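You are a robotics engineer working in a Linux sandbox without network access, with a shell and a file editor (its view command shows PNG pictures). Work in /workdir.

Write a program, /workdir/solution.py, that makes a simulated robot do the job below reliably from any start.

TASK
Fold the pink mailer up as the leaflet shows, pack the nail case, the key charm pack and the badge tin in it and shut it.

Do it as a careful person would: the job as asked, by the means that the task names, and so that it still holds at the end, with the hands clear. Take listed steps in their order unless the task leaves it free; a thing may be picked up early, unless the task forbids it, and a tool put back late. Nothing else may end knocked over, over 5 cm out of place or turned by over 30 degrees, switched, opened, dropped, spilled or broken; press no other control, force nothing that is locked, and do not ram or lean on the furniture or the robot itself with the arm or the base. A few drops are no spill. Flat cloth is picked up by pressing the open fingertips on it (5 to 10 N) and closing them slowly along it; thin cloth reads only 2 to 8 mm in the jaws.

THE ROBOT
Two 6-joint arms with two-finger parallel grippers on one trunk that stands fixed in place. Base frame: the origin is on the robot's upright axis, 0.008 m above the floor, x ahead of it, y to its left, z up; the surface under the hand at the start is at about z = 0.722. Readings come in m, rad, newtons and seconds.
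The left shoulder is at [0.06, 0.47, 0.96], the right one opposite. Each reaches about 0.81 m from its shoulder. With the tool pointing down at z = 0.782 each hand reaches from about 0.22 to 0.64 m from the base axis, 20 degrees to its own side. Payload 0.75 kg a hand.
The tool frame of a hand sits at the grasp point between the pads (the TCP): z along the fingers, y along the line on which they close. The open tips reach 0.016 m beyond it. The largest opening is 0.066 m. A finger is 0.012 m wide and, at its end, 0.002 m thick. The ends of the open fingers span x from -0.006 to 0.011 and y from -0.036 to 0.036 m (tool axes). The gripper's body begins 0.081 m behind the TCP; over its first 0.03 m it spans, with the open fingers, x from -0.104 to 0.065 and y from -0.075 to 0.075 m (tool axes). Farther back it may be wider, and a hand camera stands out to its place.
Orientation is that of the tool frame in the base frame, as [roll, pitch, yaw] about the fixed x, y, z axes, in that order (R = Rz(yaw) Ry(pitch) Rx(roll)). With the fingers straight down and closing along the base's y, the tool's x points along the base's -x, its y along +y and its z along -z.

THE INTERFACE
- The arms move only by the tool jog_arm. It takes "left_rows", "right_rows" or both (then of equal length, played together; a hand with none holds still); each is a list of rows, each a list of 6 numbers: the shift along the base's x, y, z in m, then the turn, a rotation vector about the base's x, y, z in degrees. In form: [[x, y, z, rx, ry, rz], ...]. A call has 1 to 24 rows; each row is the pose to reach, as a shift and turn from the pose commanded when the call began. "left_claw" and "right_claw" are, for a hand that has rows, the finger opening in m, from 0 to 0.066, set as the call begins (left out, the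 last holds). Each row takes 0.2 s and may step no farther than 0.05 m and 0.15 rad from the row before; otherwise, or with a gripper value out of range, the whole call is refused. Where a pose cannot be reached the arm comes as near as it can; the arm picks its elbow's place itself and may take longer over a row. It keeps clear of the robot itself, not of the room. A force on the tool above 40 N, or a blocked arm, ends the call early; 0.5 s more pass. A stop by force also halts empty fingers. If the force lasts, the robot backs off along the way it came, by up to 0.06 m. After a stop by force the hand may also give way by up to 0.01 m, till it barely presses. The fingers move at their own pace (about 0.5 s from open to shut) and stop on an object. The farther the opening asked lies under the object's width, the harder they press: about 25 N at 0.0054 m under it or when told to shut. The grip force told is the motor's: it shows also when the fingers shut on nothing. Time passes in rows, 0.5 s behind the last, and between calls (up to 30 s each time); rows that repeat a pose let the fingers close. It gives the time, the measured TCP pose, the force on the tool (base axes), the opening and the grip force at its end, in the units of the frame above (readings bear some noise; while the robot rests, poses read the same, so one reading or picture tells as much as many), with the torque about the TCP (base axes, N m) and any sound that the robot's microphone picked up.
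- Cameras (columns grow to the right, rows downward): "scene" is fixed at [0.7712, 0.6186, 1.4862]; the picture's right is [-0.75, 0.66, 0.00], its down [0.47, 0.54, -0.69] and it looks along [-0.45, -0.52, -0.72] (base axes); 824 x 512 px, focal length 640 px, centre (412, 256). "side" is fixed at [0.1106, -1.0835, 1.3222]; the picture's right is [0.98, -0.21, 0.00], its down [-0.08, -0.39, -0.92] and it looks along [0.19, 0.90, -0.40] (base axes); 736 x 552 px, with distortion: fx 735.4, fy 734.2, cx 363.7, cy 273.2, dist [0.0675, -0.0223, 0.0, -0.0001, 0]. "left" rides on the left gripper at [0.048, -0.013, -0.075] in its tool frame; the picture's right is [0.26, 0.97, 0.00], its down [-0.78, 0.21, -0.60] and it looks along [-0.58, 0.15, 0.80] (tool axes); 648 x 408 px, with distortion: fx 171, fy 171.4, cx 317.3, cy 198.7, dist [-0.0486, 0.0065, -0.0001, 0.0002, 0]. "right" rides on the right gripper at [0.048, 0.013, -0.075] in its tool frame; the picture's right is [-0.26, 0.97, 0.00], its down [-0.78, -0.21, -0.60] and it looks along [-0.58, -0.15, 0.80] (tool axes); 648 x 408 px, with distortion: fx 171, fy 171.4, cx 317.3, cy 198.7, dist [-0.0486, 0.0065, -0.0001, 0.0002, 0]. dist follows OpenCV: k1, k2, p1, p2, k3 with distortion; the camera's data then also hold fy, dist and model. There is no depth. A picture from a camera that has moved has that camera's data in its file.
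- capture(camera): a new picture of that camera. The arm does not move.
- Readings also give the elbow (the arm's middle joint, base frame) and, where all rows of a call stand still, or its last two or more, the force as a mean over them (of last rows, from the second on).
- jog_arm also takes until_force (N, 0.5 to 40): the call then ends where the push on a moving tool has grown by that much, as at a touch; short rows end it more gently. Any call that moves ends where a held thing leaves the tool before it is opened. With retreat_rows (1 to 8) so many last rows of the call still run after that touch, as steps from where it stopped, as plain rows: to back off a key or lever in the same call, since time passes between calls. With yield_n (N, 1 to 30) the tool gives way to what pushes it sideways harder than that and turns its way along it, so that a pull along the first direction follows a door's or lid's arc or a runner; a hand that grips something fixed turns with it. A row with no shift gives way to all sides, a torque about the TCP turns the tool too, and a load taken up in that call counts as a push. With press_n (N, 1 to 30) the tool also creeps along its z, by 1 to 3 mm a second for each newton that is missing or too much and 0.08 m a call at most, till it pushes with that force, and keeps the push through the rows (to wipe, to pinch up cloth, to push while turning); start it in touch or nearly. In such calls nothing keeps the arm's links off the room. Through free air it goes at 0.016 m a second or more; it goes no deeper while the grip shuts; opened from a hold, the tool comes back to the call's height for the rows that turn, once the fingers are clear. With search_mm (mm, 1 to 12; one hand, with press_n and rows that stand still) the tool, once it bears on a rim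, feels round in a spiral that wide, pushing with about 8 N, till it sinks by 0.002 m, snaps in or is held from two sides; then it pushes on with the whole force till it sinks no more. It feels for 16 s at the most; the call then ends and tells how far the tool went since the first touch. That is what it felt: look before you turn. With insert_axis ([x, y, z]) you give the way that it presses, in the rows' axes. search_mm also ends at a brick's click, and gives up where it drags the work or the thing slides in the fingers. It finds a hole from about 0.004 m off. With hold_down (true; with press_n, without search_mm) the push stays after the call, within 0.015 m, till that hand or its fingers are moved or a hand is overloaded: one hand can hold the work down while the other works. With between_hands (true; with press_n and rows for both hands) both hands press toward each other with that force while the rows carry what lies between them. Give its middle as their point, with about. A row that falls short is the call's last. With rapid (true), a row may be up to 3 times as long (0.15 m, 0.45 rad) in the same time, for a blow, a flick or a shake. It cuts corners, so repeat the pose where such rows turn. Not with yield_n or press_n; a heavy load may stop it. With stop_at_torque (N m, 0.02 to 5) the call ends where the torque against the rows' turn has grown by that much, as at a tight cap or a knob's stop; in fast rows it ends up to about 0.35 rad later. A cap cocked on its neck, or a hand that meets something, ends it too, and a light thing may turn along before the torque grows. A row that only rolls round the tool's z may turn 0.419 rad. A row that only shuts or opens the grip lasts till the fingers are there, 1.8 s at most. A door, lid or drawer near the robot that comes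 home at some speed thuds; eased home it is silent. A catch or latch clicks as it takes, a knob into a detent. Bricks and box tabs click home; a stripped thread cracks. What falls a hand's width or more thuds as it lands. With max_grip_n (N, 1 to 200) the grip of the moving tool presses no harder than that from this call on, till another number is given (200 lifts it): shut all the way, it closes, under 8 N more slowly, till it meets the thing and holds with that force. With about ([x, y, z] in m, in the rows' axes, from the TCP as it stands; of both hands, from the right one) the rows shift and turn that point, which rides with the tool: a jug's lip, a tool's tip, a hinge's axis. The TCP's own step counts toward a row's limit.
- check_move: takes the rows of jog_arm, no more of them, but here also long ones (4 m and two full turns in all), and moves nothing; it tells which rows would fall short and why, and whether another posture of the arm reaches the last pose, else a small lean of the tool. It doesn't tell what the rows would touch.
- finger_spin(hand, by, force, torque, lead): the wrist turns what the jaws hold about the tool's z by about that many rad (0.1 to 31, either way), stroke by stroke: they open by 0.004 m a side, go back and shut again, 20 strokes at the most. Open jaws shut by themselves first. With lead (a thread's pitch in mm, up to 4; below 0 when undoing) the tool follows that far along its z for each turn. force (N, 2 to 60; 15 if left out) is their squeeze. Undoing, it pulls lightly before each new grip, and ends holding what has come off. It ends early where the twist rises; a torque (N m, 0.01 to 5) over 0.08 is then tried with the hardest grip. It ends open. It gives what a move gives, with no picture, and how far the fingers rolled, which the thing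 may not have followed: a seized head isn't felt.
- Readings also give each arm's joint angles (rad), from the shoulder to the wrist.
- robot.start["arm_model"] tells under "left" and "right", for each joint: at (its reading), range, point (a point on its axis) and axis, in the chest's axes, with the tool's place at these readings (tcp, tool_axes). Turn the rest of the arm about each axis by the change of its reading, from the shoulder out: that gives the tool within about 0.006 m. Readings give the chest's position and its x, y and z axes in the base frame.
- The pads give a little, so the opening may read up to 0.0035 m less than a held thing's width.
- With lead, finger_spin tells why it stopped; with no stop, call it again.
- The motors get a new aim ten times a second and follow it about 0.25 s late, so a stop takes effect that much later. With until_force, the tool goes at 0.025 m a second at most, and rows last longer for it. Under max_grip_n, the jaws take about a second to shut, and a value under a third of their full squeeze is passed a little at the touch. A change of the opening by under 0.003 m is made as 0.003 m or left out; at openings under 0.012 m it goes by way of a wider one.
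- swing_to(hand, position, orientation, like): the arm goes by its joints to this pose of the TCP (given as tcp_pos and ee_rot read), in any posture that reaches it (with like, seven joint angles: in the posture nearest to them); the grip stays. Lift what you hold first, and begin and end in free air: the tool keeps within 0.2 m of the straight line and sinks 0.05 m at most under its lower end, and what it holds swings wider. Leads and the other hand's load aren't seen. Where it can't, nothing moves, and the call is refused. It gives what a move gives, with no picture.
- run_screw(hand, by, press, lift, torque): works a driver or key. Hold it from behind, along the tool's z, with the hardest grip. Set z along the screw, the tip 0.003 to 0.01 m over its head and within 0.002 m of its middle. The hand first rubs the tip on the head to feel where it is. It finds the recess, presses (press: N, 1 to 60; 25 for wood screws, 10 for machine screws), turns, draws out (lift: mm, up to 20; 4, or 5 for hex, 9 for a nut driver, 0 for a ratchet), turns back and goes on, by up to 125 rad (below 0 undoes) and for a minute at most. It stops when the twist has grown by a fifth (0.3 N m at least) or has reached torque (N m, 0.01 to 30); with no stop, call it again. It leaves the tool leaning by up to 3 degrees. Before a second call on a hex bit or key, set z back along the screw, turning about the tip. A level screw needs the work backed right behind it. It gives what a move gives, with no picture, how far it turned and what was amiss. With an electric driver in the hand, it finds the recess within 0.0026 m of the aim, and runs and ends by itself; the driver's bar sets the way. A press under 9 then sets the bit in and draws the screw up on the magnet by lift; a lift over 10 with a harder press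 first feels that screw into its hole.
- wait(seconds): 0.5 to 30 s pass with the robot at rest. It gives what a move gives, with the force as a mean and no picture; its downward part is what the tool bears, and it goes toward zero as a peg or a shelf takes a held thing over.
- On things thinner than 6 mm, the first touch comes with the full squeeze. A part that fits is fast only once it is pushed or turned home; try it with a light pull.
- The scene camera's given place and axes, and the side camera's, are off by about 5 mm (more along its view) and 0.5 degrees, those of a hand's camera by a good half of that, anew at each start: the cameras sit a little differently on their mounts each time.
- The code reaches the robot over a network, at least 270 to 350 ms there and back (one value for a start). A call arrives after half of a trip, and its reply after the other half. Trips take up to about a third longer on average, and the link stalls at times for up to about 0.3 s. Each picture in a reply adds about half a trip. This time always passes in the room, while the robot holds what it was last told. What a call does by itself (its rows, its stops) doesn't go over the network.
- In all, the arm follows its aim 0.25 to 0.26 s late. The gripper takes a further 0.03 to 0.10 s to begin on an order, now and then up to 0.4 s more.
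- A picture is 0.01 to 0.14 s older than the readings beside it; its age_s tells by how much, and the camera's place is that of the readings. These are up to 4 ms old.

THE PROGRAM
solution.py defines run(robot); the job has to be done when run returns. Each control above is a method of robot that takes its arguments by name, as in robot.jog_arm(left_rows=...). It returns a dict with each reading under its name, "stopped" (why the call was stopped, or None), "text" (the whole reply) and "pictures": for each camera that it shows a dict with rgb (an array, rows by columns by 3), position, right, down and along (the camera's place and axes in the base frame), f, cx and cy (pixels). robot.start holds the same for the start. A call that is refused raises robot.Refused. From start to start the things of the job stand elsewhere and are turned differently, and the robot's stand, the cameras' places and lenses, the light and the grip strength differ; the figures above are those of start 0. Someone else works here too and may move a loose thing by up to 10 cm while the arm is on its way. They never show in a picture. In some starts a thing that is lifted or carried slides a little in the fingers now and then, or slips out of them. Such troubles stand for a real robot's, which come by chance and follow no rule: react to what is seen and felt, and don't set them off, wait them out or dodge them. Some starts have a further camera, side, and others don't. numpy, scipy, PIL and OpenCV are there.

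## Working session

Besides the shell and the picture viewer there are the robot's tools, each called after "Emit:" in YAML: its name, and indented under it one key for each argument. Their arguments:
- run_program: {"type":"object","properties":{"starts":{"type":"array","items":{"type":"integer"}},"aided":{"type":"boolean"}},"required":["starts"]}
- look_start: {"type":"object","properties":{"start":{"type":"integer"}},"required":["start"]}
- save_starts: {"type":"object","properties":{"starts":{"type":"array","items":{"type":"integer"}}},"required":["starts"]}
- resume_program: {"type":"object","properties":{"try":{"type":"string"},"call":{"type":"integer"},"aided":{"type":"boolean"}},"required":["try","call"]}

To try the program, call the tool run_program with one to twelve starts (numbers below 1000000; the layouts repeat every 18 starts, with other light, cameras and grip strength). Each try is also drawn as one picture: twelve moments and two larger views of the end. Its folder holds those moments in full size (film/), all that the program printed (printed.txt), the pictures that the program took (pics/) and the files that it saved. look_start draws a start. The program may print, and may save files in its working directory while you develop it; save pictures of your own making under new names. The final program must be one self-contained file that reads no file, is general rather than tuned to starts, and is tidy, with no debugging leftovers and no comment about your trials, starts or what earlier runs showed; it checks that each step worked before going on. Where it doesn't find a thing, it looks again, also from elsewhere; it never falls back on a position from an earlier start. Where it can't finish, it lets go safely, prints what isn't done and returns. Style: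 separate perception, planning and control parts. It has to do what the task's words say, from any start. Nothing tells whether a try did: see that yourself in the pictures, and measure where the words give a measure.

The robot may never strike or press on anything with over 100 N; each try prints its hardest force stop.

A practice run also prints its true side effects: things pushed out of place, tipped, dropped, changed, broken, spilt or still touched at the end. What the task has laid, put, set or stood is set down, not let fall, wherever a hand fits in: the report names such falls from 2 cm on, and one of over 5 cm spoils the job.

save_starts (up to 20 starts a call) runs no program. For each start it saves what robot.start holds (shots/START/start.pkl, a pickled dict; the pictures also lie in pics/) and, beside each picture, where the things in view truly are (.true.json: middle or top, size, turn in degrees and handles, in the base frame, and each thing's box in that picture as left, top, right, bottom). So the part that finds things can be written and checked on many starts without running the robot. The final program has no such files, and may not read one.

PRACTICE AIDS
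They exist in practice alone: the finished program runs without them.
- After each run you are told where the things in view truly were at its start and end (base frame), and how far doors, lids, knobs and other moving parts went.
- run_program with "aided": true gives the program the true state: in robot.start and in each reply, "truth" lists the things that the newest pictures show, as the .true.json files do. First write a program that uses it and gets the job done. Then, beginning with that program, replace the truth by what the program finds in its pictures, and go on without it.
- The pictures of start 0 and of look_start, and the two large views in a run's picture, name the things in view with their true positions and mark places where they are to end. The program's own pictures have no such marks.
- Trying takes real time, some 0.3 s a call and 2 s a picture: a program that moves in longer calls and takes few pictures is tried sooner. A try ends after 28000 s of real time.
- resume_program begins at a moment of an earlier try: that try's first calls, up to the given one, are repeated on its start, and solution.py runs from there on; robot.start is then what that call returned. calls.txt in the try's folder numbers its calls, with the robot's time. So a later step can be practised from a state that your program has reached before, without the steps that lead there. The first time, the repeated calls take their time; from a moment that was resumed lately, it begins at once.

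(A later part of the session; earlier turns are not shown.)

```bash
cd /workdir && cat src/50_plan.py; cat dev/devlib.py dev/e20.py dev/e23.py
```

```text
# ----------------------------------------------------------------------------
# Planning: fingertip poses for each fold. They are laid out for the left hand
# and the mailer's left half; a Side mirrors them for the right.
# ----------------------------------------------------------------------------

ENDS = {"front": -1, "back": 1}
LOCKED = (90, 82, 97)
BERTHS = {"nail case": -58.5, "key charm pack": 53.5, "badge tin": -2}
# How far a hand that takes a thing leans along it and tips across it.
PACKING_SLANT = (15, 0)
TRAY_SLANTS = [(15, tip) for tip in (0, -7, 7, -13, 13)]
ANY_SLANT = TRAY_SLANTS + [(lean, 0) for lean in (0, -15, 28, -28)]
GRIP_HEIGHTS = {"nail case": 7, "key charm pack": 7, "badge tin": 11}
# Place of the fingertips, lean to the side and ahead, and turn of the jaws.
CALIBRATION_VIEWS = (((-10, 170, 250), 0, 0, 0), ((60, 60, 150), 5, -5, -50), ((130, 110, 100), 35, -10, 0),
                     ((60, 160, 120), 0, 20, 70), ((40, 60, 100), 45, 0, 40), ((60, 40, 100), 5, 0, 0),
                     ((100, 170, 110), 50, 4, -90), ((50, 30, 110), 0, -18, -180), ((40, 195, 235), 8, 0, -90))
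LOOKOUTS = ((0.32, 0.33), (0.22, 0.38), (0.42, 0.26), (0.42, 0.42), (0.24, 0.22))
PARKING = [(x, y) for x in np.arange(0.32, 0.53, 0.02) for y in np.arange(0.31, 0.44, 0.02)]


def leaning(out=0, ahead=0):
    """The way from the fingertips to the wrist of a hand that leans to its own side and toward the lid."""
    return rx(-out) @ ry(ahead) @ UP


def on_panel(name, folds, u, v, out=0):
    """Where a point of the flat blank comes to lie; out is its distance from the mid-plane, toward the outside."""
    r, t = panel_frames(folds)[name]
    return r @ [u, v, -out] + t


class Side:
    """The mailer's frame as one hand sees it, with v growing toward that hand."""

    def __init__(self, frame, hand):
        self.frame = frame
        self.flip = np.diag([1.0, SIDE[hand], 1.0])

    def pose(self, place, back, jaw, finger=0):
        """The jaws close along jaw; the point that lies finger mm along it from their middle comes to place."""
        z = -unit(np.asarray(back, float))
        y = unit(jaw - z * (z @ jaw))
        return self.frame.pose(self.flip @ (place - y * finger), self.flip @ np.c_[np.cross(y, z), y, z] @ self.flip)

    def shifted(self, pose, by):
        return pose[0] + self.frame.axes @ self.flip @ by * MM, pose[1]

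    def place(self, pose, finger=0):
        return self.flip @ self.frame.local(pose[0] + pose[1][:, 1] * self.flip[1, 1] * finger * MM)


def backed_off(pose, back=0, up=0):
    return pose[0] + (UP * up - pose[1][:, 2] * back) * MM, pose[1]


def flat_press(side, u, v, lean=30):
    return side.pose((u, v, CARD - 0.5 + 5 * sin(lean)), leaning(lean), U)


def lever(side, crease, outward, jaw, width, angle, dip=1.9, lean=0):
    """One fingertip on a crease and the other one dip mm lower, at the flap's cut edge; the hand turns with the flap."""
    turn = angle - np.degrees(dip / width)
    back = UP * cos(turn) - outward * sin(turn)
    along = outward * cos(turn) + UP * sin(turn)
    aside = abs(np.cross(outward, UP))
    place = np.r_[crease, CARD - 0.5] + outward + back * 5 * abs(sin(lean))
    sign = jaw @ outward
    return side.pose(place, back * cos(lean) + aside * sin(lean), along * sign, -sign * width / 2)


def under_edge(edge, outward, slope, depth, half):
    """Where a fingertip stands that reaches so deep under a flap's edge, along the given slope."""
    return edge + outward * (half * sin(slope) - depth * cos(slope)) - UP * (half * cos(slope) + depth * sin(slope))


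def back_ear_grip(side, wall, ear=None, radius=22, finger=0):
    """A pinch on the back ear; the ear is turned so that the hand stays above the table at every angle of the wall."""
    name = "left back ear"
    folds = {"back": wall, name: np.interp(wall, (20, 80, 95, 162), (44, 0, 0, -40))}
    r = panel_frames(folds)[name][0]
    place = on_panel(name, folds if ear is None else {**folds, name: ear}, 98, EAR_V + radius)
    return side.pose(place, r @ [cos(66), sin(66), 0], -r[:, 2], finger)


def front_wall_push(side, wall):
    """The outer fingertip of the half-open claw on the front wall's outside."""
    edge = on_panel("front", {"front": wall}, -LID_U, -76)
    place = under_edge(edge, -U, max(wall, 65), 15, 1.5)
    return side.pose(place, leaning(16, -np.interp(wall, (30, 60, 165), (18, 26, 40))), U, -28)


def front_wall_grip(side, wall, v=58, lean=20):
    """The jaws astride the front wall's upper edge."""
    r = ry(wall)
    return side.pose(on_panel("front", {"front": wall}, -BASE_U - 36, v), r @ [-cos(lean), sin(lean), 0], -r[:, 2])


def side_folds(outer, top, inner, hand="left"):
    return {hand + " outer": outer, hand + " top": top, hand + " inner": inner}


def ear_push(side, wall_name, wall, ear):
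    """The leading fingertip on the outside of an ear of a standing wall.

    It begins low, where it doesn't tip the wall over; at the back the hand then ducks under the wing.
    """
    name, end = f"left {wall_name} ear", ENDS[wall_name]
    late = np.interp(ear, (50, 100), (0, 1))
    place = on_panel(name, {wall_name: wall, name: ear}, (BASE_U + 13 + 18 * late) * end, EAR_V + 46 - 9 * late, 4)
    turn = rz(np.interp(ear, (0, 80), (-18 * (end > 0), 0)))
    return side.pose(place, turn @ leaning(48 + (15 if end > 0 else -18) * late, 4), turn @ U, -23 * end)


def ear_pinch(side, wall_name, wall, width):
    """One fingertip on a wall's outside and the other one on its ear, which is folded toward it."""
    end = ENDS[wall_name]
    place = on_panel(wall_name, {wall_name: wall}, 90 * end, EAR_V - 23, CARD / 2)
    return side.pose(place, leaning(63 if end > 0 else 30, 4), U, width / 2 * end)


def side_wall_grip(side, outer, slope):
    """A pinch on the inner wall's cut edge; slope is that wall's angle from the table."""
    top = (slope - outer - 20) / 3
    place = on_panel("left inner", side_folds(outer, top, 2 * top + 20), -4, INNER_V + 46)
    return side.pose(place, leaning(min(90 - slope, 48), np.interp(slope, (50, 80), (6, -4))), V)


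def side_wall_press(side, angles, depth):
    """The outer fingertip of the open claw on the inner wall; the hand leans to the front, clear of the lid."""
    place = on_panel("left inner", side_folds(*angles), -4, INNER_V + depth, 2) + UP * 2
    return side.pose(place, leaning(10, -29), V, 30)


def side_wall_roll(side, angles):
    """The inner fingertip on the inner wall; the other one comes down behind the outer wall: (pose, opening)."""
    roll = angles[1] + angles[2]
    place = on_panel("left inner", side_folds(*angles), -23, INNER_V + np.interp(roll, (60, 100), (46, 51)), 2)
    lean = np.interp(roll, (100, 155), (16, -5))
    width = min(OPEN, (BASE_V + 2 - place[1]) / cos(lean)) if roll > 100 and angles[0] >= 90 else OPEN
    return side.pose(place, leaning(lean, -5), -V, width / 2), width


def side_wall_squeeze(side, lean):
    """The shut jaws astride a side wall that is rolled over, low down."""
    return side.pose(np.array([-23, BASE_V - 3.5 - 25 * sin(lean + 5), 16]), leaning(lean, -5), -V)


def ridge_grip(side):
    """The jaws astride a side wall that is rolled over."""
    return side.pose(np.array([-16, BASE_V - 3.5, 40]), leaning(0, -25), -V)


def lid_folds(lid=0, tuck=0, wing=0):
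    return {"back": 90, "lid": lid, "tuck": tuck, "left wing": wing}


def tuck_grip(side, tuck):
    """A pinch on the tuck's end, from the side."""
    folds = lid_folds(tuck=tuck)
    r = panel_frames(folds)["tuck"][0]
    return side.pose(on_panel("tuck", folds, TUCK_U + 24, 60), r @ [cos(65), sin(65), 0], r[:, 2])


def wing_push(side, wing):
    """The leading fingertip on the outside of a wing of the upright lid."""
    place = on_panel("left wing", lid_folds(wing=wing), LID_U + 62, LID_V + np.interp(wing, (50, 100), (42, 37)), 4)
    turn = rz(np.interp(wing, (0, 80), (-18, 0)))
    return side.pose(place, turn @ leaning(76, 4), turn @ U, -23)


def wing_pinch(side, width):
    """One fingertip behind the upright lid and the other one on its wing, which is folded toward it."""
    return side.pose(on_panel("lid", lid_folds(), LID_U + 60, LID_V - 23, CARD / 2), leaning(76, 4), U, width / 2)


def tuck_lift(side, lid, tuck):
    """The shut claw, from the side, under the tuck."""
    return side.pose(on_panel("tuck", lid_folds(lid, tuck), TUCK_U + 42, 65, -24), leaning(68, 4), U)


def tuck_guide(side, lid, tuck, pitch, slack=0):
    """The front fingertip on the tuck and the rear one on the lid, or so far behind it: (pose, opening)."""
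    folds = lid_folds(lid, tuck)
    place, jaw = on_panel("tuck", folds, TUCK_U + 43, 30, 2.5), ry(pitch) @ U
    normal = -panel_frames(folds)["lid"][0][:, 2]
    width = (on_panel("lid", folds, LID_U, 0, 2.5) - place) @ normal / (jaw @ normal) + slack
    width = min(width, OPEN)
    return side.pose(place - UP * 4, ry(pitch) @ leaning(14), jaw, -width / 2), width


def lid_push(side, lid, pitch, width):
    """The rear fingertip on the lid's middle; the other one comes clear of the tuck."""
    place = on_panel("lid", lid_folds(lid), LID_U + 68, 30, 2.5)
    return side.pose(place - UP * 4, ry(pitch) @ leaning(14), ry(pitch) @ U, width / 2)


def tipped(pose, pivot, turn):
    r = exp_rot(np.radians(turn))
    return pivot + r @ (pose[0] - pivot), r @ pose[1]


def thing_grip(thing, height=7, slant=PACKING_SLANT):
    """The jaws across the short side of a thing with this frame."""
    lean, tip = slant
    return thing.pose((6 * sin(lean), 0, height), rx(tip) @ ry(-lean) @ rz(180) @ DOWN)


def berth_grip(frame, name, packed):
    """The grip on a thing at its place in the tray.

    Beside a side wall it is tipped, so that the fingers clear that wall. The tin goes midway between the
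    other two, and the fingertips stay just above them.
    """
    v, outward = BERTHS[name], np.round(BERTHS[name] / 55)
    neighbours = sorted((corners(other, packed[other])[:, 1] for other in packed if other != name), key=np.mean)
    if not outward and len(neighbours) == 2:
        v = np.clip((neighbours[0].max() + neighbours[1].min()) / 2, -20, 20)
    berth = frame.moved((3, v, CARD))
    grip = thing_grip(berth, GRIP_HEIGHTS[name] + (0 if outward else 7))
    return tipped(grip, berth.world(-V * outward * THINGS[name][1] / 2), berth.axes @ U * outward * 18)


def corners(name, lying):
    return lying.origin[:2] / MM + thing_outline(name, lying.heading)


def lies_clear(name, lying):
    """Whether a thing lies on the tray's base and leaves room for the wings and the tuck."""
    u, v = corners(name, lying).T
    return lying.origin[2] < (CARD + 12) * MM and u.min() > 4 - BASE_U and abs(v).max() < LID_V - 3


def thing_radius(name):
    return np.linalg.norm(thing_outline(name, 0)[0])


def in_the_way(name, place, frames):
    """Whether a thing lies where the hands fold the mailer, or where the blank passes through these frames."""
    passing = min(np.linalg.norm(RIM_POINTS - frame.local(place), axis=1).min() for frame in frames)
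    return min(abs(place[1]) / MM - 250, passing) < thing_radius(name) + 25


def clearance(frame, pose, opening):
    """How far a hand stays from the tray and its upright lid, in mm."""
    fingers = [(x * reach, s * (opening / 2 + thick), z) for x in (-1, 1) for s in (-1, 1)
               for reach, thick, z in ((7, 2, 16), (16, 13, -10), (25, 26, -40), (25, 34, -60))]
    points = np.vstack([(part[:, None] + part).reshape(-1, 3) / 2 for part in (np.array(fingers) * MM, HAND_CORNERS)])
    u, v, z = frame.local(pose[0] + (points - TIP) @ pose[1].T).T
    to_walls = np.maximum(abs(np.maximum(abs(u) - BASE_U, abs(v) - BASE_V + 4)) - 4, z - WALL - 2)
    to_lid = np.maximum.reduce([abs(u - BASE_U) - 2, abs(v) - 141, WALL - z, z - 240])
    return np.minimum(to_walls, to_lid).min()


def carried(pose, start, frames):
    """The poses of a hand that takes the mailer from its start frame through the others."""
    return [frame.pose(start.local(pose[0]), start.axes.T @ pose[1]) for frame in frames]




# ---------------- development aids ----------------
import sys, pickle, os, traceback
np.set_printoptions(precision=1,suppress=True,linewidth=170)
_out=None
def print(*a):
    global _out
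    if _out is None: _out=open('out.txt','w')
    _out.write(' '.join(' '.join(map(str,a)).split(' ')).replace('   ',' ').replace('  ',' ')+'\n'); _out.flush()
class Spy:
    def __init__(s,robot):
        s.robot=robot; s.start=robot.start; s.Refused=robot.Refused; s.log=[('start',{},robot.start)]; s.T={}; s.n=0; s.take(robot.start)
    def take(s,r):
        s.fresh={t['name']:t for t in r.get('truth',[])}; s.T.update(s.fresh)
    def __getattr__(s,k):
        def f(**kw):
            r=getattr(s.robot,k)(**kw); s.n+=1; s.log.append((k,kw,r)); s.take(r)
            extra=[l for l in r['text'].split('\n') if not l.startswith(('time_s','left_','right_','chest','left joints','right joints','stops so','taken'))]
            if extra: print('NOTE',s.n,str(extra).replace('; the commanded pose is now the measured one',''))
            if k=='capture': cv2.imwrite(f"c{s.n:03d}_{kw['camera']}.png",r['pictures'][kw['camera']]['rgb'][...,::-1])
            return r
        return f
    def save(s): pickle.dump(s.log,open('log.pkl','wb'))
    def frame(s):
        m=s.T['pink mailer']; return Frame(np.r_[m['centre'][:2],m['foot_top_z'][0]],m['yaw']+90)
    def angles(s):
        m=s.T.get('pink mailer',{})
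        return f"{m.get('centre')} y{m.get('yaw',0)+90} t{m.get('tilt')} "+' '.join(''.join(w[0] for w in n.split()[2:])+('=' if n in s.fresh else '~')+f"{t['now']:.0f}" for n,t in sorted(s.T.items()) if 'now' in t and abs(t['now'])>0.5)
def checkpoint(spy,rig,tag,**k):
    st=dict(arms={h:dict(vars(a)) for h,a in rig.arms.items()},T=spy.T,n=spy.n,**k)
    pickle.dump(st,open(f'ck_{tag}.pkl','wb'))
def restore(spy,rig):
    import base64
    st=pickle.loads(base64.b64decode(STATE))
    for h in HANDS: vars(rig[h]).update({'adrift':False,**st['arms'][h]})
    spy.T=st['T']; spy.n=st['n']
    return st
def run(robot):
    spy=Spy(robot)
    try: main(spy)
    except Exception as e: print('EXC',repr(e),*[f'{x.name}:{x.lineno}' for x in traceback.extract_tb(e.__traceback__)][3:],'call',spy.n)
    finally: spy.save()
class DJ(Job):
    """job with truth for places; logs at marks"""
    quiet=('pry ','load');skip=();fit=None;cams=('scene',);old={}
    def state(s,full=False):
        if full: s.old={}
        spy=s.rig.robot;m=spy.T['pink mailer'];now={n:t['now'] for n,t in spy.T.items() if 'now' in t}
        ch=' '.join((''.join(w[0] for w in n.split()[2:]))+f'={a:.0f}' for n,a in sorted(now.items()) if abs(a-s.old.get(n,0))>1.5);s.old={n:a if abs(a-s.old.get(n,0))>1.5 else s.old.get(n,0) for n,a in now.items()}
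        return f"({m['centre'][0]*1000:.0f},{m['centre'][1]*1000:.0f},{m['yaw']+90:.0f}{' tilt%d'%m['tilt'] if m['tilt'] else ''}){'' if 'pink mailer' in spy.fresh else '?'} {ch}"
    def mark(s,l):
        spy=s.rig.robot
        if isinstance(l,Fit): s.fit=tuple(l[1:3]);return
        if l.startswith(s.skip): return
        if l.startswith(s.quiet):
            s.trail=getattr(s,'trail','')+f"{l[4:].replace(' ','')}:{max((b.squeeze,b.width) for b in s.rig.arms.values() if b.push.any())[1]:.0f} ";return
        if getattr(s,'trail',''): print('  ',s.trail);s.trail=''
        for c in s.cams:
            if c in HANDS or c in s.fixed: spy.capture(camera=c)
        print(spy.n,l,f"t{s.rig.reply['time_s']:.0f}",s.state(),'|',*[f"{h[0]} w{a.width:.0f} q{a.squeeze:.0f} F{np.int32(a.force)} e{np.int32(np.round((a.pose[0]-a.aimed[0])*1000))}" for h,a in s.rig.arms.items() if np.linalg.norm(s.frame.local(a.pose[0]))<265])
    def seen(s,tag,r):
        spy=s.rig.robot;T=truefolds(spy.fresh);F=spy.frame();return f"{spy.n} {tag} {r and np.round(r,2).tolist()} d{(s.frame.origin-F.origin)*1000} {s.frame.heading-F.heading:.1f} "+' '.join(f"{''.join(w[0] for w in n.split())}:{s.folds[n]:.0f}/{a:.0f}" for n,a in T.items() if abs(s.folds[n]-a)>6)
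    def survey(s,*a,**k):
        if getattr(s,'trail',''): print('PRY',s.trail);s.trail=''
        try: return Job.survey(s,*a,**k)
        finally: print(s.seen('survey '+a[0][0],s.fit),s.state())
    def trim(s,*a,**k):
        try: return Job.trim(s,*a,**k)
        finally: print(s.seen('trim '+a[0][0],s.fit))
    def let_go(s):
        print('LETGO',s.rig.robot.n,*[f'{x.name}' for x in traceback.extract_tb(sys.exc_info()[2])][1:],s.state());Job.let_go(s)
    def ck(s,tag): checkpoint(s.rig.robot,s.rig,tag,F=(s.frame.origin,s.frame.heading),FS=s.flat_station and s.flat_station.origin,job={k:v for k,v in vars(s).items() if k not in('rig','frame','skip','packed','flat_station')},packed={n:(f.origin,f.heading) for n,f in s.packed.items()})
def truefolds(T):
    return {n[12:].replace('lid wing','wing').replace('wall top','top').replace(' wall','').replace(' flap',''):t['now'] for n,t in T.items() if 'now' in t}
def begin(spy,cls=None):
    rig=Rig(spy);j=(cls or DJ)(rig);j.done=0;j.fixed=['scene']
    if 'STATE' in globals():
        st=restore(spy,rig);j.frame=Frame(*st['F']);vars(j).update(st['job']);j.flat_station=Frame(st['FS'],0) if st.get('FS') is not None else None;j.packed={n:Frame(*f) for n,f in st.get('packed',{}).items()}
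    return j
def go(j,last=99):
    for i,(name,step,*args) in enumerate(j.steps()):
        if j.done<=i<last:
            if not j.attempt(name,step,*args): print('EXC gave up',name,j.state(full=True));return
            j.done=i+1;print('STEP',i,name,f"t{j.rig.reply['time_s']:.0f}",j.state(full=True),'call',j.rig.robot.n);j.ck(str(i))
            if 'pack' in name: items(j)
def items(j):
    spy=j.rig.robot;F=spy.frame();seen=j.packed;print('ITEMS',*[f"{n[:4]}{'' if n in spy.fresh else '?'} {np.int32(np.round(F.local(np.array(spy.T[n]['centre']))))} {(spy.T[n]['yaw']-F.heading+45)%90-45:.0f}"+(f" seen {np.int32(np.round(seen[n].origin[:2]*1000))} {(seen[n].heading+45)%90-45:.0f};" if seen.get(n) else ';') for n in THINGS if n in spy.T])
def refresh(j,n):
    """after a resume at another call than the checkpoint's (hands in free air)"""
    j.rig.robot.n=n;j.rig.note(j.rig.robot.start);j.rig.robot.take(j.rig.robot.start);j.holder=None
    for h in HANDS: j.rig[h].take_over();j.rig.anchor(h)
def main(spy):
    j=begin(spy);j.skip=('wall g','tuck g','back ear g','lid 0','lid -','lid 1','lid 2','lid 8','lid 3','lid 4','lid 5','lowered');go(j)
class P(DJ):
    todo=()
    def hit(s,k):
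        if k in s.todo: s.todo.remove(k);print('PROVOKE',k,s.rig.robot.n);return True
    def mark(s,l):
        DJ.mark(s,l)
        if isinstance(l,str) and s.hit(l): raise Trouble('provoked '+l)
    def feel(s,hand,what,*a):
        DJ.feel(s,hand,what,*a)
        if not a and s.hit('feel '+what): raise Trouble('provoked feel '+what)
    def fold_ears(s,h):
        DJ.fold_ears(s,h)
        if s.hit('ears'): raise Trouble('provoked ears')
    def fold_lid_flaps(s,h):
        DJ.fold_lid_flaps(s,h)
        if s.hit('flaps'): raise Trouble('provoked flaps')
    def lock_side(s,h):
        global side_wall_squeeze
        if not s.hit('lock'): return DJ.lock_side(s,h)
        old=side_wall_squeeze
        def bad(*a): raise Trouble('provoked lock')
        side_wall_squeeze=bad
        try: DJ.lock_side(s,h)
        finally: side_wall_squeeze=old
    def fetch(s,name):
        hand,path=DJ.fetch(s,name)
        if s.hit('table '+name): s.rig.claw(hand,66,max_grip_n=200);raise Trouble('provoked slip')
        if s.hit('tray '+name):
            s.rig.move({hand:path+[thing_grip(s.frame.moved((-8,-22,20 if name[0]=="n" else 32),15))]},0.12,holding=True);s.rig.claw(hand,56,max_grip_n=200);raise Trouble('provoked slip')
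        return hand,path
    def shut_lid(s,hand):
        global tuck_guide
        if not s.hit('lid'): return DJ.shut_lid(s,hand)
        old=tuck_guide
        tuck_guide=lambda side,lid,*a: old(side,lid,*a) if lid<35 else (backed_off(old(side,30,90,0)[0],up=40) if lid<50 else side.shifted(lid_push(side,lid-15,35,66),(0,0,0)),66)
        try: DJ.shut_lid(s,hand)
        finally: tuck_guide=old
def main(spy):
    j=begin(spy,P);j.skip=('wall g','tuck g','back ear g','lowered','side flap g','front 1','lid g');h=min((-16,1,10,18),key=lambda h:abs(h-spy.frame().heading))
    j.todo={-16:['feel back ear','lid'],1:['front 168','ears','table key charm pack','lid'],10:['feel side flap','tray nail case','flaps'],18:['lock','tray badge tin']}[h];go(j)
```

```bash
cd /workdir; for s in 58 59; do echo == $s; awk '/STEP 17/{f=1} f' runs/047_start$s/out.txt | cut -c1-230; done; echo == 60; awk '/STEP 12/{f=1} f' runs/047_start60/out.txt | cut -c1-230
```

```text
== 58
STEP 17 bend the lid's right flaps t1173 (395,-7,0) bw=90 fw=90 lbe=90 lfe=90 liw=97 llw=86 low=90 lwt=83 rbe=90 rfe=90 riw=98 rlw=85 row=90 rwt=81 tf=54 call 567
572 survey l [399.0, 0.92] d[-1.9 4.3 0.3] -0.2 (395,-7,0) 
574 survey l [407.0, 0.91] d[-2. 4.3 0.3] -0.1 (395,-7,0) 
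576 survey l [388.0, 0.93] d[-2.1 4.4 0.3] 0.0 (395,-7,0) 
586 survey l [396.0, 0.92] d[-2.7 4.5 0.3] 1.0 lbe:83/90 (387,56,-1) 
PROVOKE lid 586
601 pressed, ajar 6.8 t1235 (423,62,-6) llw=89 l=87 rlw=89 tf=40 | l w66 q0 F[ 6 -5 18] e[ 5 -1 7]
608 survey l [321.0, 0.97] d[-0.2 5. 0.3] 0.5 lbe:83/90 (420,64,-6) l=54 tf=46
Could not shut the lid: the lid does not stay shut.
LETGO 608 shut require (420,64,-6) 
622 survey l [316.0, 0.95] d[0.1 4.4 0.3] 0.5 (420,64,-6) 
627 survey l [325.0, 0.97] d[0.6 4.5 0.3] -0.0 rbe:83/90 (423,50,-6) llw=87 l=38 rlw=87
642 pressed, ajar 6.5 t1303 (449,46,-12) llw=89 l=87 rlw=89 tf=44 | l w66 q0 F[ 8 -7 15] e[ 5 -1 7]
647 survey l [332.0, 0.96] d[0.1 6.1 0.3] 1.0 t:55/46 lfe:83/90 rbe:83/90 (446,48,-12) l=55 tf=46
Could not shut the lid: the lid does not stay shut.
LETGO 647 shut require (446,48,-12) 
659 survey l [335.0, 0.96] d[1.5 4.6 0.3] 0.6 lfe:83/90 (446,48,-12) 
666 survey l [422.0, 0.97] d[0.8 5.3 0.3] 0.4 lfe:83/90 rbe:83/90 (483,49,-29) l=40
681 pressed, ajar 16.6 t1370 (506,33,-35) l=80 tf=59 | l w66 q0 F[13 -8 23] e[ 7 -4 17]
Could not shut the lid: the lid does not go right down.
LETGO 684 shut shut_lid shut_lid require (502,38,-33) l=54
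698 survey l [379.0, 0.95] d[0.5 6. 0.3] 0.3 rbe:83/90 lfe:83/90 (502,38,-33) 
Could not shut the lid: the left hand cannot reach its work.
LETGO 698 shut lift_lid approach travel (502,38,-33) 
EXC gave up shut the lid (502,38,-33) bw=90 fw=91 lbe=90 lfe=90 liw=96 llw=88 low=90 lwt=84 l=54 rbe=90 rfe=90 riw=98 rlw=88 row=90 rwt=81 tf=58
== 59
STEP 17 bend the lid's right flaps t1242 (397,-5,0) bw=90 fw=90 lbe=90 lfe=90 liw=92 llw=88 low=90 lwt=88 rbe=90 rfe=90 riw=92 rlw=92 row=90 rwt=88 tf=52 call 603
609 survey l [404.0, 0.9] d[-3.1 1.2 0.9] -0.6 rt:79/88 lt:79/88 (397,-5,0) 
611 survey l [392.0, 0.91] d[-4.2 1. 0.9] -0.6 rt:79/88 lt:79/88 (397,-5,0) 
613 survey l [404.0, 0.91] d[-4.5 1. 0.9] -0.6 rt:78/88 lt:79/88 (397,-5,0) 
623 survey l [401.0, 0.89] d[-4.8 0.8 0.9] 0.1 lt:79/87 rt:78/88 lbe:82/90 (390,61,0) 
PROVOKE lid 623
638 pressed, ajar -11.2 t1309 (449,62,-8) l=80 tf=64 | l w66 q0 F[0 0 4] e[ -6 6 -11]
645 survey l [307.0, 0.96] d[-1.9 1.3 0.9] 0.2 lt:79/87 lbe:83/90 rt:77/88 (457,57,-7) l=46 tf=61
Could not shut the lid: the lid does not stay shut.
LETGO 645 shut require (457,57,-7) 
659 survey l [310.0, 0.97] d[-1.1 1.3 0.9] 0.3 rt:77/88 lt:79/87 (457,57,-7) 
664 survey l [323.0, 0.92] d[-1. 2. 0.9] 0.2 rt:77/88 lt:79/87 rbe:83/90 (457,42,-7) l=36 tf=48
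679 pressed, ajar 6.1 t1378 (482,37,-12) l=87 tf=40 | l w66 q0 F[12 -9 17] e[ 5 -1 6]
684 survey l [351.0, 0.96] d[-1.4 2.4 0.9] 0.9 rt:77/88 lt:79/87 t:55/47 lfe:83/90 rbe:83/90 (480,39,-12) l=53 tf=47
Could not shut the lid: the lid does not stay shut.
LETGO 684 shut require (480,39,-12) 
696 survey l [332.0, 0.95] d[-0.5 1. 0.9] 0.7 rt:77/88 lt:79/87 lfe:83/90 (480,39,-12) 
701 survey l [382.0, 0.95] d[-1.9 1.8 0.9] 0.1 rt:77/88 lt:79/87 rbe:83/90 lfe:83/90 (490,17,-15) l=42
Could not shut the lid: the left hand cannot reach [0.5 0.1 0.9].
LETGO 704 shut shut_lid shut_lid move sample (496,14,-17) l=52 tf=60
716 survey l [357.0, 0.96] d[-1.4 2.9 0.9] 0.1 rt:77/88 lt:79/87 lfe:83/90 rbe:83/90 (496,14,-17) 
721 survey l [379.0, 0.97] d[-2.4 2.2 0.9] -0.2 rt:77/88 lt:79/87 rbe:83/90 lfe:83/90 (495,-2,-18) l=42 tf=49
Could not shut the lid: the left hand cannot reach its work.
LETGO 721 shut shut_lid shut_lid travel (495,-2,-18) 
EXC gave up shut the lid (495,-2,-18) bw=90 fw=91 lbe=90 lfe=90 liw=92 llw=88 low=90 lwt=87 l=42 rbe=90 rfe=90 riw=92 rlw=92 row=90 rwt=88 tf=49
== 60
STEP 12 roll the left side over and lock it t940 (401,6,4) bw=89 fw=90 lbe=90 lfe=90 liw=99 low=90 lwt=81 rbe=90 rfe=90 riw=99 row=90 rwt=80 call 438
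445 survey r [376.0, 0.97] d[-9.3 -2.8 2.2] -0.9 (401,5,4) 
447 survey r [376.0, 0.97] d[-9.6 -2.9 2.2] -0.8 (401,5,4) 
450 trim r [92.0, 0.97] d[-9.9 1. 2. ] -0.9 
465 beside 0.90 t994 (401,5,4) | r w43 q13 F[-9 -8 4] e[-1 0 0]
PROVOKE tray nail case 465
Could not pack the nail case: provoked slip.
LETGO 467 pack fetch (400,5,4) 
486 survey r [363.0, 0.94] d[-8. -2.1 2.2] -0.6 (403,2,6) 
489 trim r [91.0, 0.96] d[-10.4 -0.5 2.4] -0.8 
STEP 13 pack the nail case t1051 (403,2,6) bw=89 fw=90 lbe=90 lfe=90 liw=99 low=90 lwt=81 rbe=90 rfe=90 riw=99 row=90 rwt=80 call 490
ITEMS nail [-12 -19 12] 11 seen [-11 -21] 11; key [ 92 -341 9] -7; badg [ 60 389 9] 40;
492 survey r [370.0, 0.95] d[-9.5 -3.1 2.2] -0.7 (403,2,6) 
495 trim r [90.0, 0.97] d[-10. -0. 1.7] -0.8 
510 beside 0.94 t1097 (403,2,6) | r w46 q14 F[11 9 -7] e[ 0 -1 -1]
516 trim r [92.0, 0.96] d[-10.1 0.1 1.5] -0.8 
STEP 14 pack the key charm pack t1114 (403,2,6) bw=89 fw=90 lbe=90 lfe=90 liw=99 low=90 lwt=81 rbe=90 rfe=90 riw=99 row=90 rwt=80 call 517
ITEMS nail [-12 -20 12] 11 seen [-12 -22] 11; key [ 2 54 12] 0 seen [ 3 55] 1; badg [ 60 389 9] 40;
519 survey l [316.0, 0.95] d[-10.2 0.4 2.2] -0.7 rbe:83/90 (403,2,6) 
522 trim l [99.0, 0.96] d[-9.4 -1.4 1.4] -0.9 
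535 beside 0.93 t1143 (403,2,6) | l w52 q12 F[-7 7 4] e[-1 1 0] r w66 q0 F[12 13 -1] e[1 0 0]
541 trim l [93.0, 0.97] d[-9.4 -1.5 1.3] -0.8 
Could not pack the badge tin: the badge tin does not lie clear of the lid's flaps.
LETGO 542 pack require (403,2,6) 
558 survey l [330.0, 0.95] d[-10. 0.2 2.2] -0.7 (403,2,6) 
561 trim l [94.0, 0.97] d[-9.3 -1.9 1.3] -0.8 
571 trim l [94.0, 0.98] d[-8.8 -2. 1.2] -1.0 
Could not pack the badge tin: the badge tin does not lie clear of the lid's flaps.
LETGO 572 pack require (403,2,6) 
586 survey l [325.0, 0.95] d[-10.2 0. 2.2] -0.7 (403,2,6) 
589 trim l [93.0, 0.97] d[-9.3 -2.2 0.9] -0.8 
599 trim l [92.0, 0.97] d[-9.4 -2.3 1.2] -0.8 
Could not pack the badge tin: the badge tin does not lie clear of the lid's flaps.
LETGO 600 pack require (403,2,6) 
614 survey l [330.0, 0.96] d[-10.3 0.2 2.2] -0.6 (403,2,6) 
617 trim l [96.0, 0.97] d[-9.2 -2.5 1. ] -0.9 
627 trim l [94.0, 0.98] d[-9. -2.7 1. ] -0.8 
Could not pack the badge tin: the badge tin does not lie clear of the lid's flaps.
LETGO 628 pack require (403,2,6) 
EXC gave up pack the badge tin (403,2,6) bw=89 fw=90 lbe=90 lfe=90 liw=99 low=90 lwt=81 rbe=90 rfe=90 riw=99 row=90 rwt=80
```

```bash
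cd /workdir && cat src/30_control.py
```

```text
# ----------------------------------------------------------------------------
# Control: true fingertip paths -> jog rows, with the joints' sag and friction fed forward
# ----------------------------------------------------------------------------

ROW_TIME = 0.2
SAG = np.array([0, 3.1, 1.85, 14, 8, 50]) * 1e-3
FRICTION = np.array([3.0, 7.6, 7.7, 2.7, 3.6, 3.8]) * 1e-3
FRICTION_BY_LOAD = np.array([0, 1.4, 0, 0, 0, 0]) * 1e-3
STIFFNESS = np.array([150, 265, 260, 100, 150, 50])
OPEN = 66


class Trouble(Exception):
    """A step that cannot be done as planned."""


def gravity_load(hand, q):
    points, axes, tool = chain(hand, q)
    pivots = points[[0, 0, 1, 2, 2, 2]]
    lumps = ((points[1], 1.0, 2), (points[2], 0.5, 3), (points[2] + tool @ [-0.01, 0, 0.09], 0.8, 6))
    load = np.zeros(6)
    for place, mass, carriers in lumps:
        lever = place - pivots[:carriers]
        load[:carriers] += 9.8 * mass * (lever[:, 0] * axes[:carriers, 1] - lever[:, 1] * axes[:carriers, 0])
    return load


class Arm:
    """One arm's calibration and state. A pose is (place of the fingertips' middle, tool axes)."""

    def __init__(self, hand, reply):
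        self.hand = hand
        self.offset = np.zeros(6)
        self.mount = np.zeros(6)
        self.read(reply)
        self.take_over()

    def read(self, reply):
        self.tcp = np.array(reply[self.hand + "_tcp_pos"])
        self.tool = Rotation.from_euler("xyz", reply[self.hand + "_ee_rot"]).as_matrix()
        self.angles = reply[self.hand + "_joint angles"]
        self.bent = 1 if self.angles[5] >= 0 else -1
        self.q = inverse(self.hand, self.tcp, self.tool, self.bent)
        self.force = np.array(reply.get(self.hand + "_mean force", reply[self.hand + "_ft_force"]))
        self.width = reply[self.hand + "_grip_width"] / MM
        self.squeeze = reply[self.hand + "_finger_force"]

    def halt(self):
        """After a stop the robot commands what holds the measured pose; that is known only roughly."""
        self.command = forward(self.hand, self.q - SAG * gravity_load(self.hand, self.q))
        self.adrift = True

    def take_over(self, keep_aim=False):
        """Goes on from the measured pose; an aim that is kept is taken up again with the next move."""
        self.halt()
        self.slack = keep_aim
        if not keep_aim:
            self.aim = self.q
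            self.lean = np.zeros(6)
            self.push = np.zeros(3)

    def true_pose(self, q):
        tcp, tool = forward(self.hand, q + self.offset)
        return tcp + tool @ TIP, tool

    @property
    def pose(self):
        return self.true_pose(self.q)

    @property
    def aimed(self):
        return self.true_pose(self.aim)

    def joints(self, pose):
        """The joint readings that give a true pose; None where the arm cannot get there."""
        q = inverse(self.hand, pose[0] - pose[1] @ TIP, pose[1], self.bent)
        if q is None:
            return None
        q = q - self.offset
        inside = np.all(q > JOINT_LOW + 0.02) and np.all(q < JOINT_HIGH - 0.02)
        inside = inside and q[2] > 0.36 and abs(q[4]) > 0.12 and not meets_platform(self.hand, q)
        return q if inside or abs(q - self.aim).max() < 0.02 else None

    def ease(self, pose):
        """How far a pose is from the arm's limits, in rad; negative where the arm cannot get there."""
        q = self.joints(pose)
        return -1 if q is None else min(*(q - JOINT_LOW), *(JOINT_HIGH - q), q[2] - 0.36, abs(q[4]) - 0.12)

    def push_torque(self, q):
        lever = forward(self.hand, q)[1] @ TIP
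        return jacobian(self.hand, q).T @ np.r_[self.push, np.cross(lever, self.push)]

    def command_for(self, q, lean):
        load = gravity_load(self.hand, q)
        lead = lean * (FRICTION + FRICTION_BY_LOAD * abs(load)) - SAG * load
        if self.push.any():
            lead = lead + self.push_torque(q) / STIFFNESS
        return forward(self.hand, q + lead)


def blend(a, b, t):
    return a[0] + (b[0] - a[0]) * t, exp_rot(log_rot(b[1] @ a[1].T) * t) @ a[1]


def gap(a, b):
    return np.linalg.norm(b[0] - a[0]), np.linalg.norm(log_rot(b[1] @ a[1].T))


class Rig:
    """Both arms and the cameras."""

    def __init__(self, robot):
        self.robot = robot
        self.reply = robot.start
        self.clicks = 0
        self.arms = {hand: Arm(hand, robot.start) for hand in HANDS}

    def __getitem__(self, hand):
        return self.arms[hand]

    def note(self, reply):
        self.reply = reply
        self.clicks += sum(line.count("click") for line in reply["text"].splitlines() if line.startswith("heard"))
        for arm in self.arms.values():
            arm.read(reply)

    def call(self, control, **arguments):
        try:
            self.note(control(**arguments))
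        except self.robot.Refused as refusal:
            raise Trouble(f"a move was refused: {refusal}") from refusal

    def anchor(self, hand, **posture):
        """Makes the commanded pose known, by a swing to where the hand stands in free air."""
        arm = self[hand]
        command = arm.command_for(arm.q, np.zeros(6))
        angles = Rotation.from_matrix(command[1]).as_euler("xyz")
        self.call(self.robot.swing_to, hand=hand, position=command[0].tolist(), orientation=angles.tolist(), **posture)
        arm.take_over()
        arm.command, arm.adrift = command, False

    def bend_wrist(self, hand, bent):
        """Changes to the posture with the wrist bent forward (1) or back (-1), out on the hand's own side."""
        arm = self[hand]
        if arm.bent != bent:
            s = SIDE[hand]
            self.travel({hand: arm.true_pose(np.radians([-15 * s, -15, 125, -90 * s, 25, 90 * s]))})
            like = np.array(arm.angles)
            like[[4, 6]] -= np.pi * np.sign(like[[4, 6]])
            like[5] *= -1
            self.anchor(hand, like=like.tolist())

    def sample(self, paths, speed, turn_speed):
        """Rows (aimed joints, friction lean, command) for each hand; waypoints are passed together."""
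        rows = {h: [(self[h].aim, self[h].lean, self[h].command)] for h in paths}
        now = {h: self[h].aimed for h in paths}

        def add(states):
            new = {h: (q, lean, self[h].command_for(q, lean)) for h, (q, lean) in states.items()}
            parts = max(max(np.divide(gap(rows[h][-1][2], new[h][2]), (0.048, 0.14))) for h in new)
            for h, (q, lean, command) in new.items():
                last = rows[h][-1][2]
                rows[h] += [(q, lean, blend(last, command, t)) for t in np.linspace(0, 1, int(parts) + 2)[1:]]

        for k in range(max(map(len, paths.values()))):
            goal = {h: path[min(k, len(path) - 1)] for h, path in paths.items()}
            seconds = max(max(np.divide(gap(now[h], goal[h]), (speed, turn_speed))) for h in paths)
            count = int(seconds / ROW_TIME + 0.8) or 1
            for i in range(1, count + 1):
                states, sharp = {}, False
                for h in paths:
                    q = self[h].joints(blend(now[h], goal[h], i / count))
                    if q is None or abs(q - rows[h][-1][0]).max() > 2:
                        raise Trouble(f"the {h} hand cannot reach {np.round(goal[h][0], 3)}")
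                    step = q - rows[h][-1][0]
                    lean = np.clip(rows[h][-1][1] + step / 0.001, -1, 1)
                    sharp |= bool(np.any((abs(lean - rows[h][-1][1]) * abs(step))[1:3] > 0.008))
                    states[h] = (q, lean)
                if sharp and i == 1:
                    add({h: (rows[h][-1][0], states[h][1]) for h in paths})
                add(states)
            now = goal
        return {h: r[1:] for h, r in rows.items()}

    def move(self, paths, speed=0.15, turn_speed=0.65, claws=None, dwell=0, holding=False, **options):
        """Takes each hand's fingertips through its poses; the claws (mm) are set as the move begins."""
        paths = {h: [p] if isinstance(p, tuple) else list(p) for h, p in paths.items()}
        claws, moving = claws or {}, list(paths)
        for h, arm in self.arms.items():
            if h in claws or arm.slack:
                paths.setdefault(h, [arm.aimed])
        rows = {h: r + r[-1:] * dwell for h, r in self.sample(paths, speed, turn_speed).items()}
        openings = {h + "_claw": round(float(np.clip(width, 0, OPEN)) * MM, 4) for h, width in claws.items()}
        again = True
        while any(rows.values()):
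            why = self.play({h: r[:24] for h, r in rows.items()}, {**options, **(openings if again else {})})
            again = "left the tool" in why and not holding
            if again:
                rows = self.rest_of(rows, why)
            elif why:
                for hand, arm in self.arms.items():
                    arm.take_over(keep_aim=hand not in moving)
                raise Trouble(why)
            else:
                rows = {h: r[24:] for h, r in rows.items()}

    def play(self, rows, options):
        """One jog; gives why it ended early, if it did."""
        for h, own in rows.items():
            tcp, tool = self[h].command
            options[h + "_rows"] = [np.r_[p - tcp, np.degrees(log_rot(r @ tool.T))].tolist() for _, _, (p, r) in own]
        self.call(self.robot.jog_arm, **options)
        for h, own in rows.items():
            self[h].aim, self[h].lean, self[h].command = own[-1]
            self[h].slack = False
        return self.reply["stopped"] or ("a hand fell short" if "out of reach" in self.reply["text"] else "")

    def rest_of(self, rows, why):
        """The rows that go on from a stop, for both hands, since it set both commands to the measured poses."""
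        told = re.search(r"row (\d+)", why)
        rows = {h: r[min(int(told[1]) if told else 24, len(r)) - 1:] for h, r in rows.items()}
        count = max(map(len, rows.values()))
        for h, arm in self.arms.items():
            own = rows.get(h, [(arm.aim, arm.lean, arm.command)] * count)
            arm.halt()
            rows[h] = [(*own[0][:2], blend(arm.command, own[0][2], share)) for share in (0.34, 0.67)] + own
        return rows

    def travel(self, paths, claws=None, speed=0.22, **options):
        """Goes through free air from pose to pose by the joints, so that the wrists turn the way they can."""
        dense = {}
        for hand, path in paths.items():
            arm = self[hand]
            stops = [arm.aim] + [arm.joints(p) for p in ([path] if isinstance(path, tuple) else path)]
            if any(q is None for q in stops):
                raise Trouble(f"the {hand} hand cannot reach its work")
            dense[hand] = [arm.true_pose(q) for a, b in zip(stops, stops[1:])
                           for q in np.linspace(a, b, int(abs(b - a).max() / 0.36) + 2)[1:]]
        self.move(dense, speed, claws=claws, **options)

    def claw(self, hand, width, **options):
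        self.move({}, claws={hand: width}, dwell=1, **options)

    def wait(self, seconds):
        self.call(self.robot.wait, seconds=seconds)

    def press(self, forces, **options):
        """Leans the hands down on what they touch with so many newtons, till they are told 0."""
        for hand, force in forces.items():
            arm = self[hand]
            arm.push = np.array([0, 0, -force])
            arm.lean = np.tanh(arm.push_torque(arm.aim) / 0.4)
        self.move({hand: self[hand].aimed for hand in forces}, dwell=2, **options)

    def look(self, name):
        """A new picture; a hand's camera is placed by that arm's calibration."""
        view = View(self.robot.capture(camera=name)["pictures"][name], name)
        if name in HANDS:
            view.ride(self[name])
        return view
```

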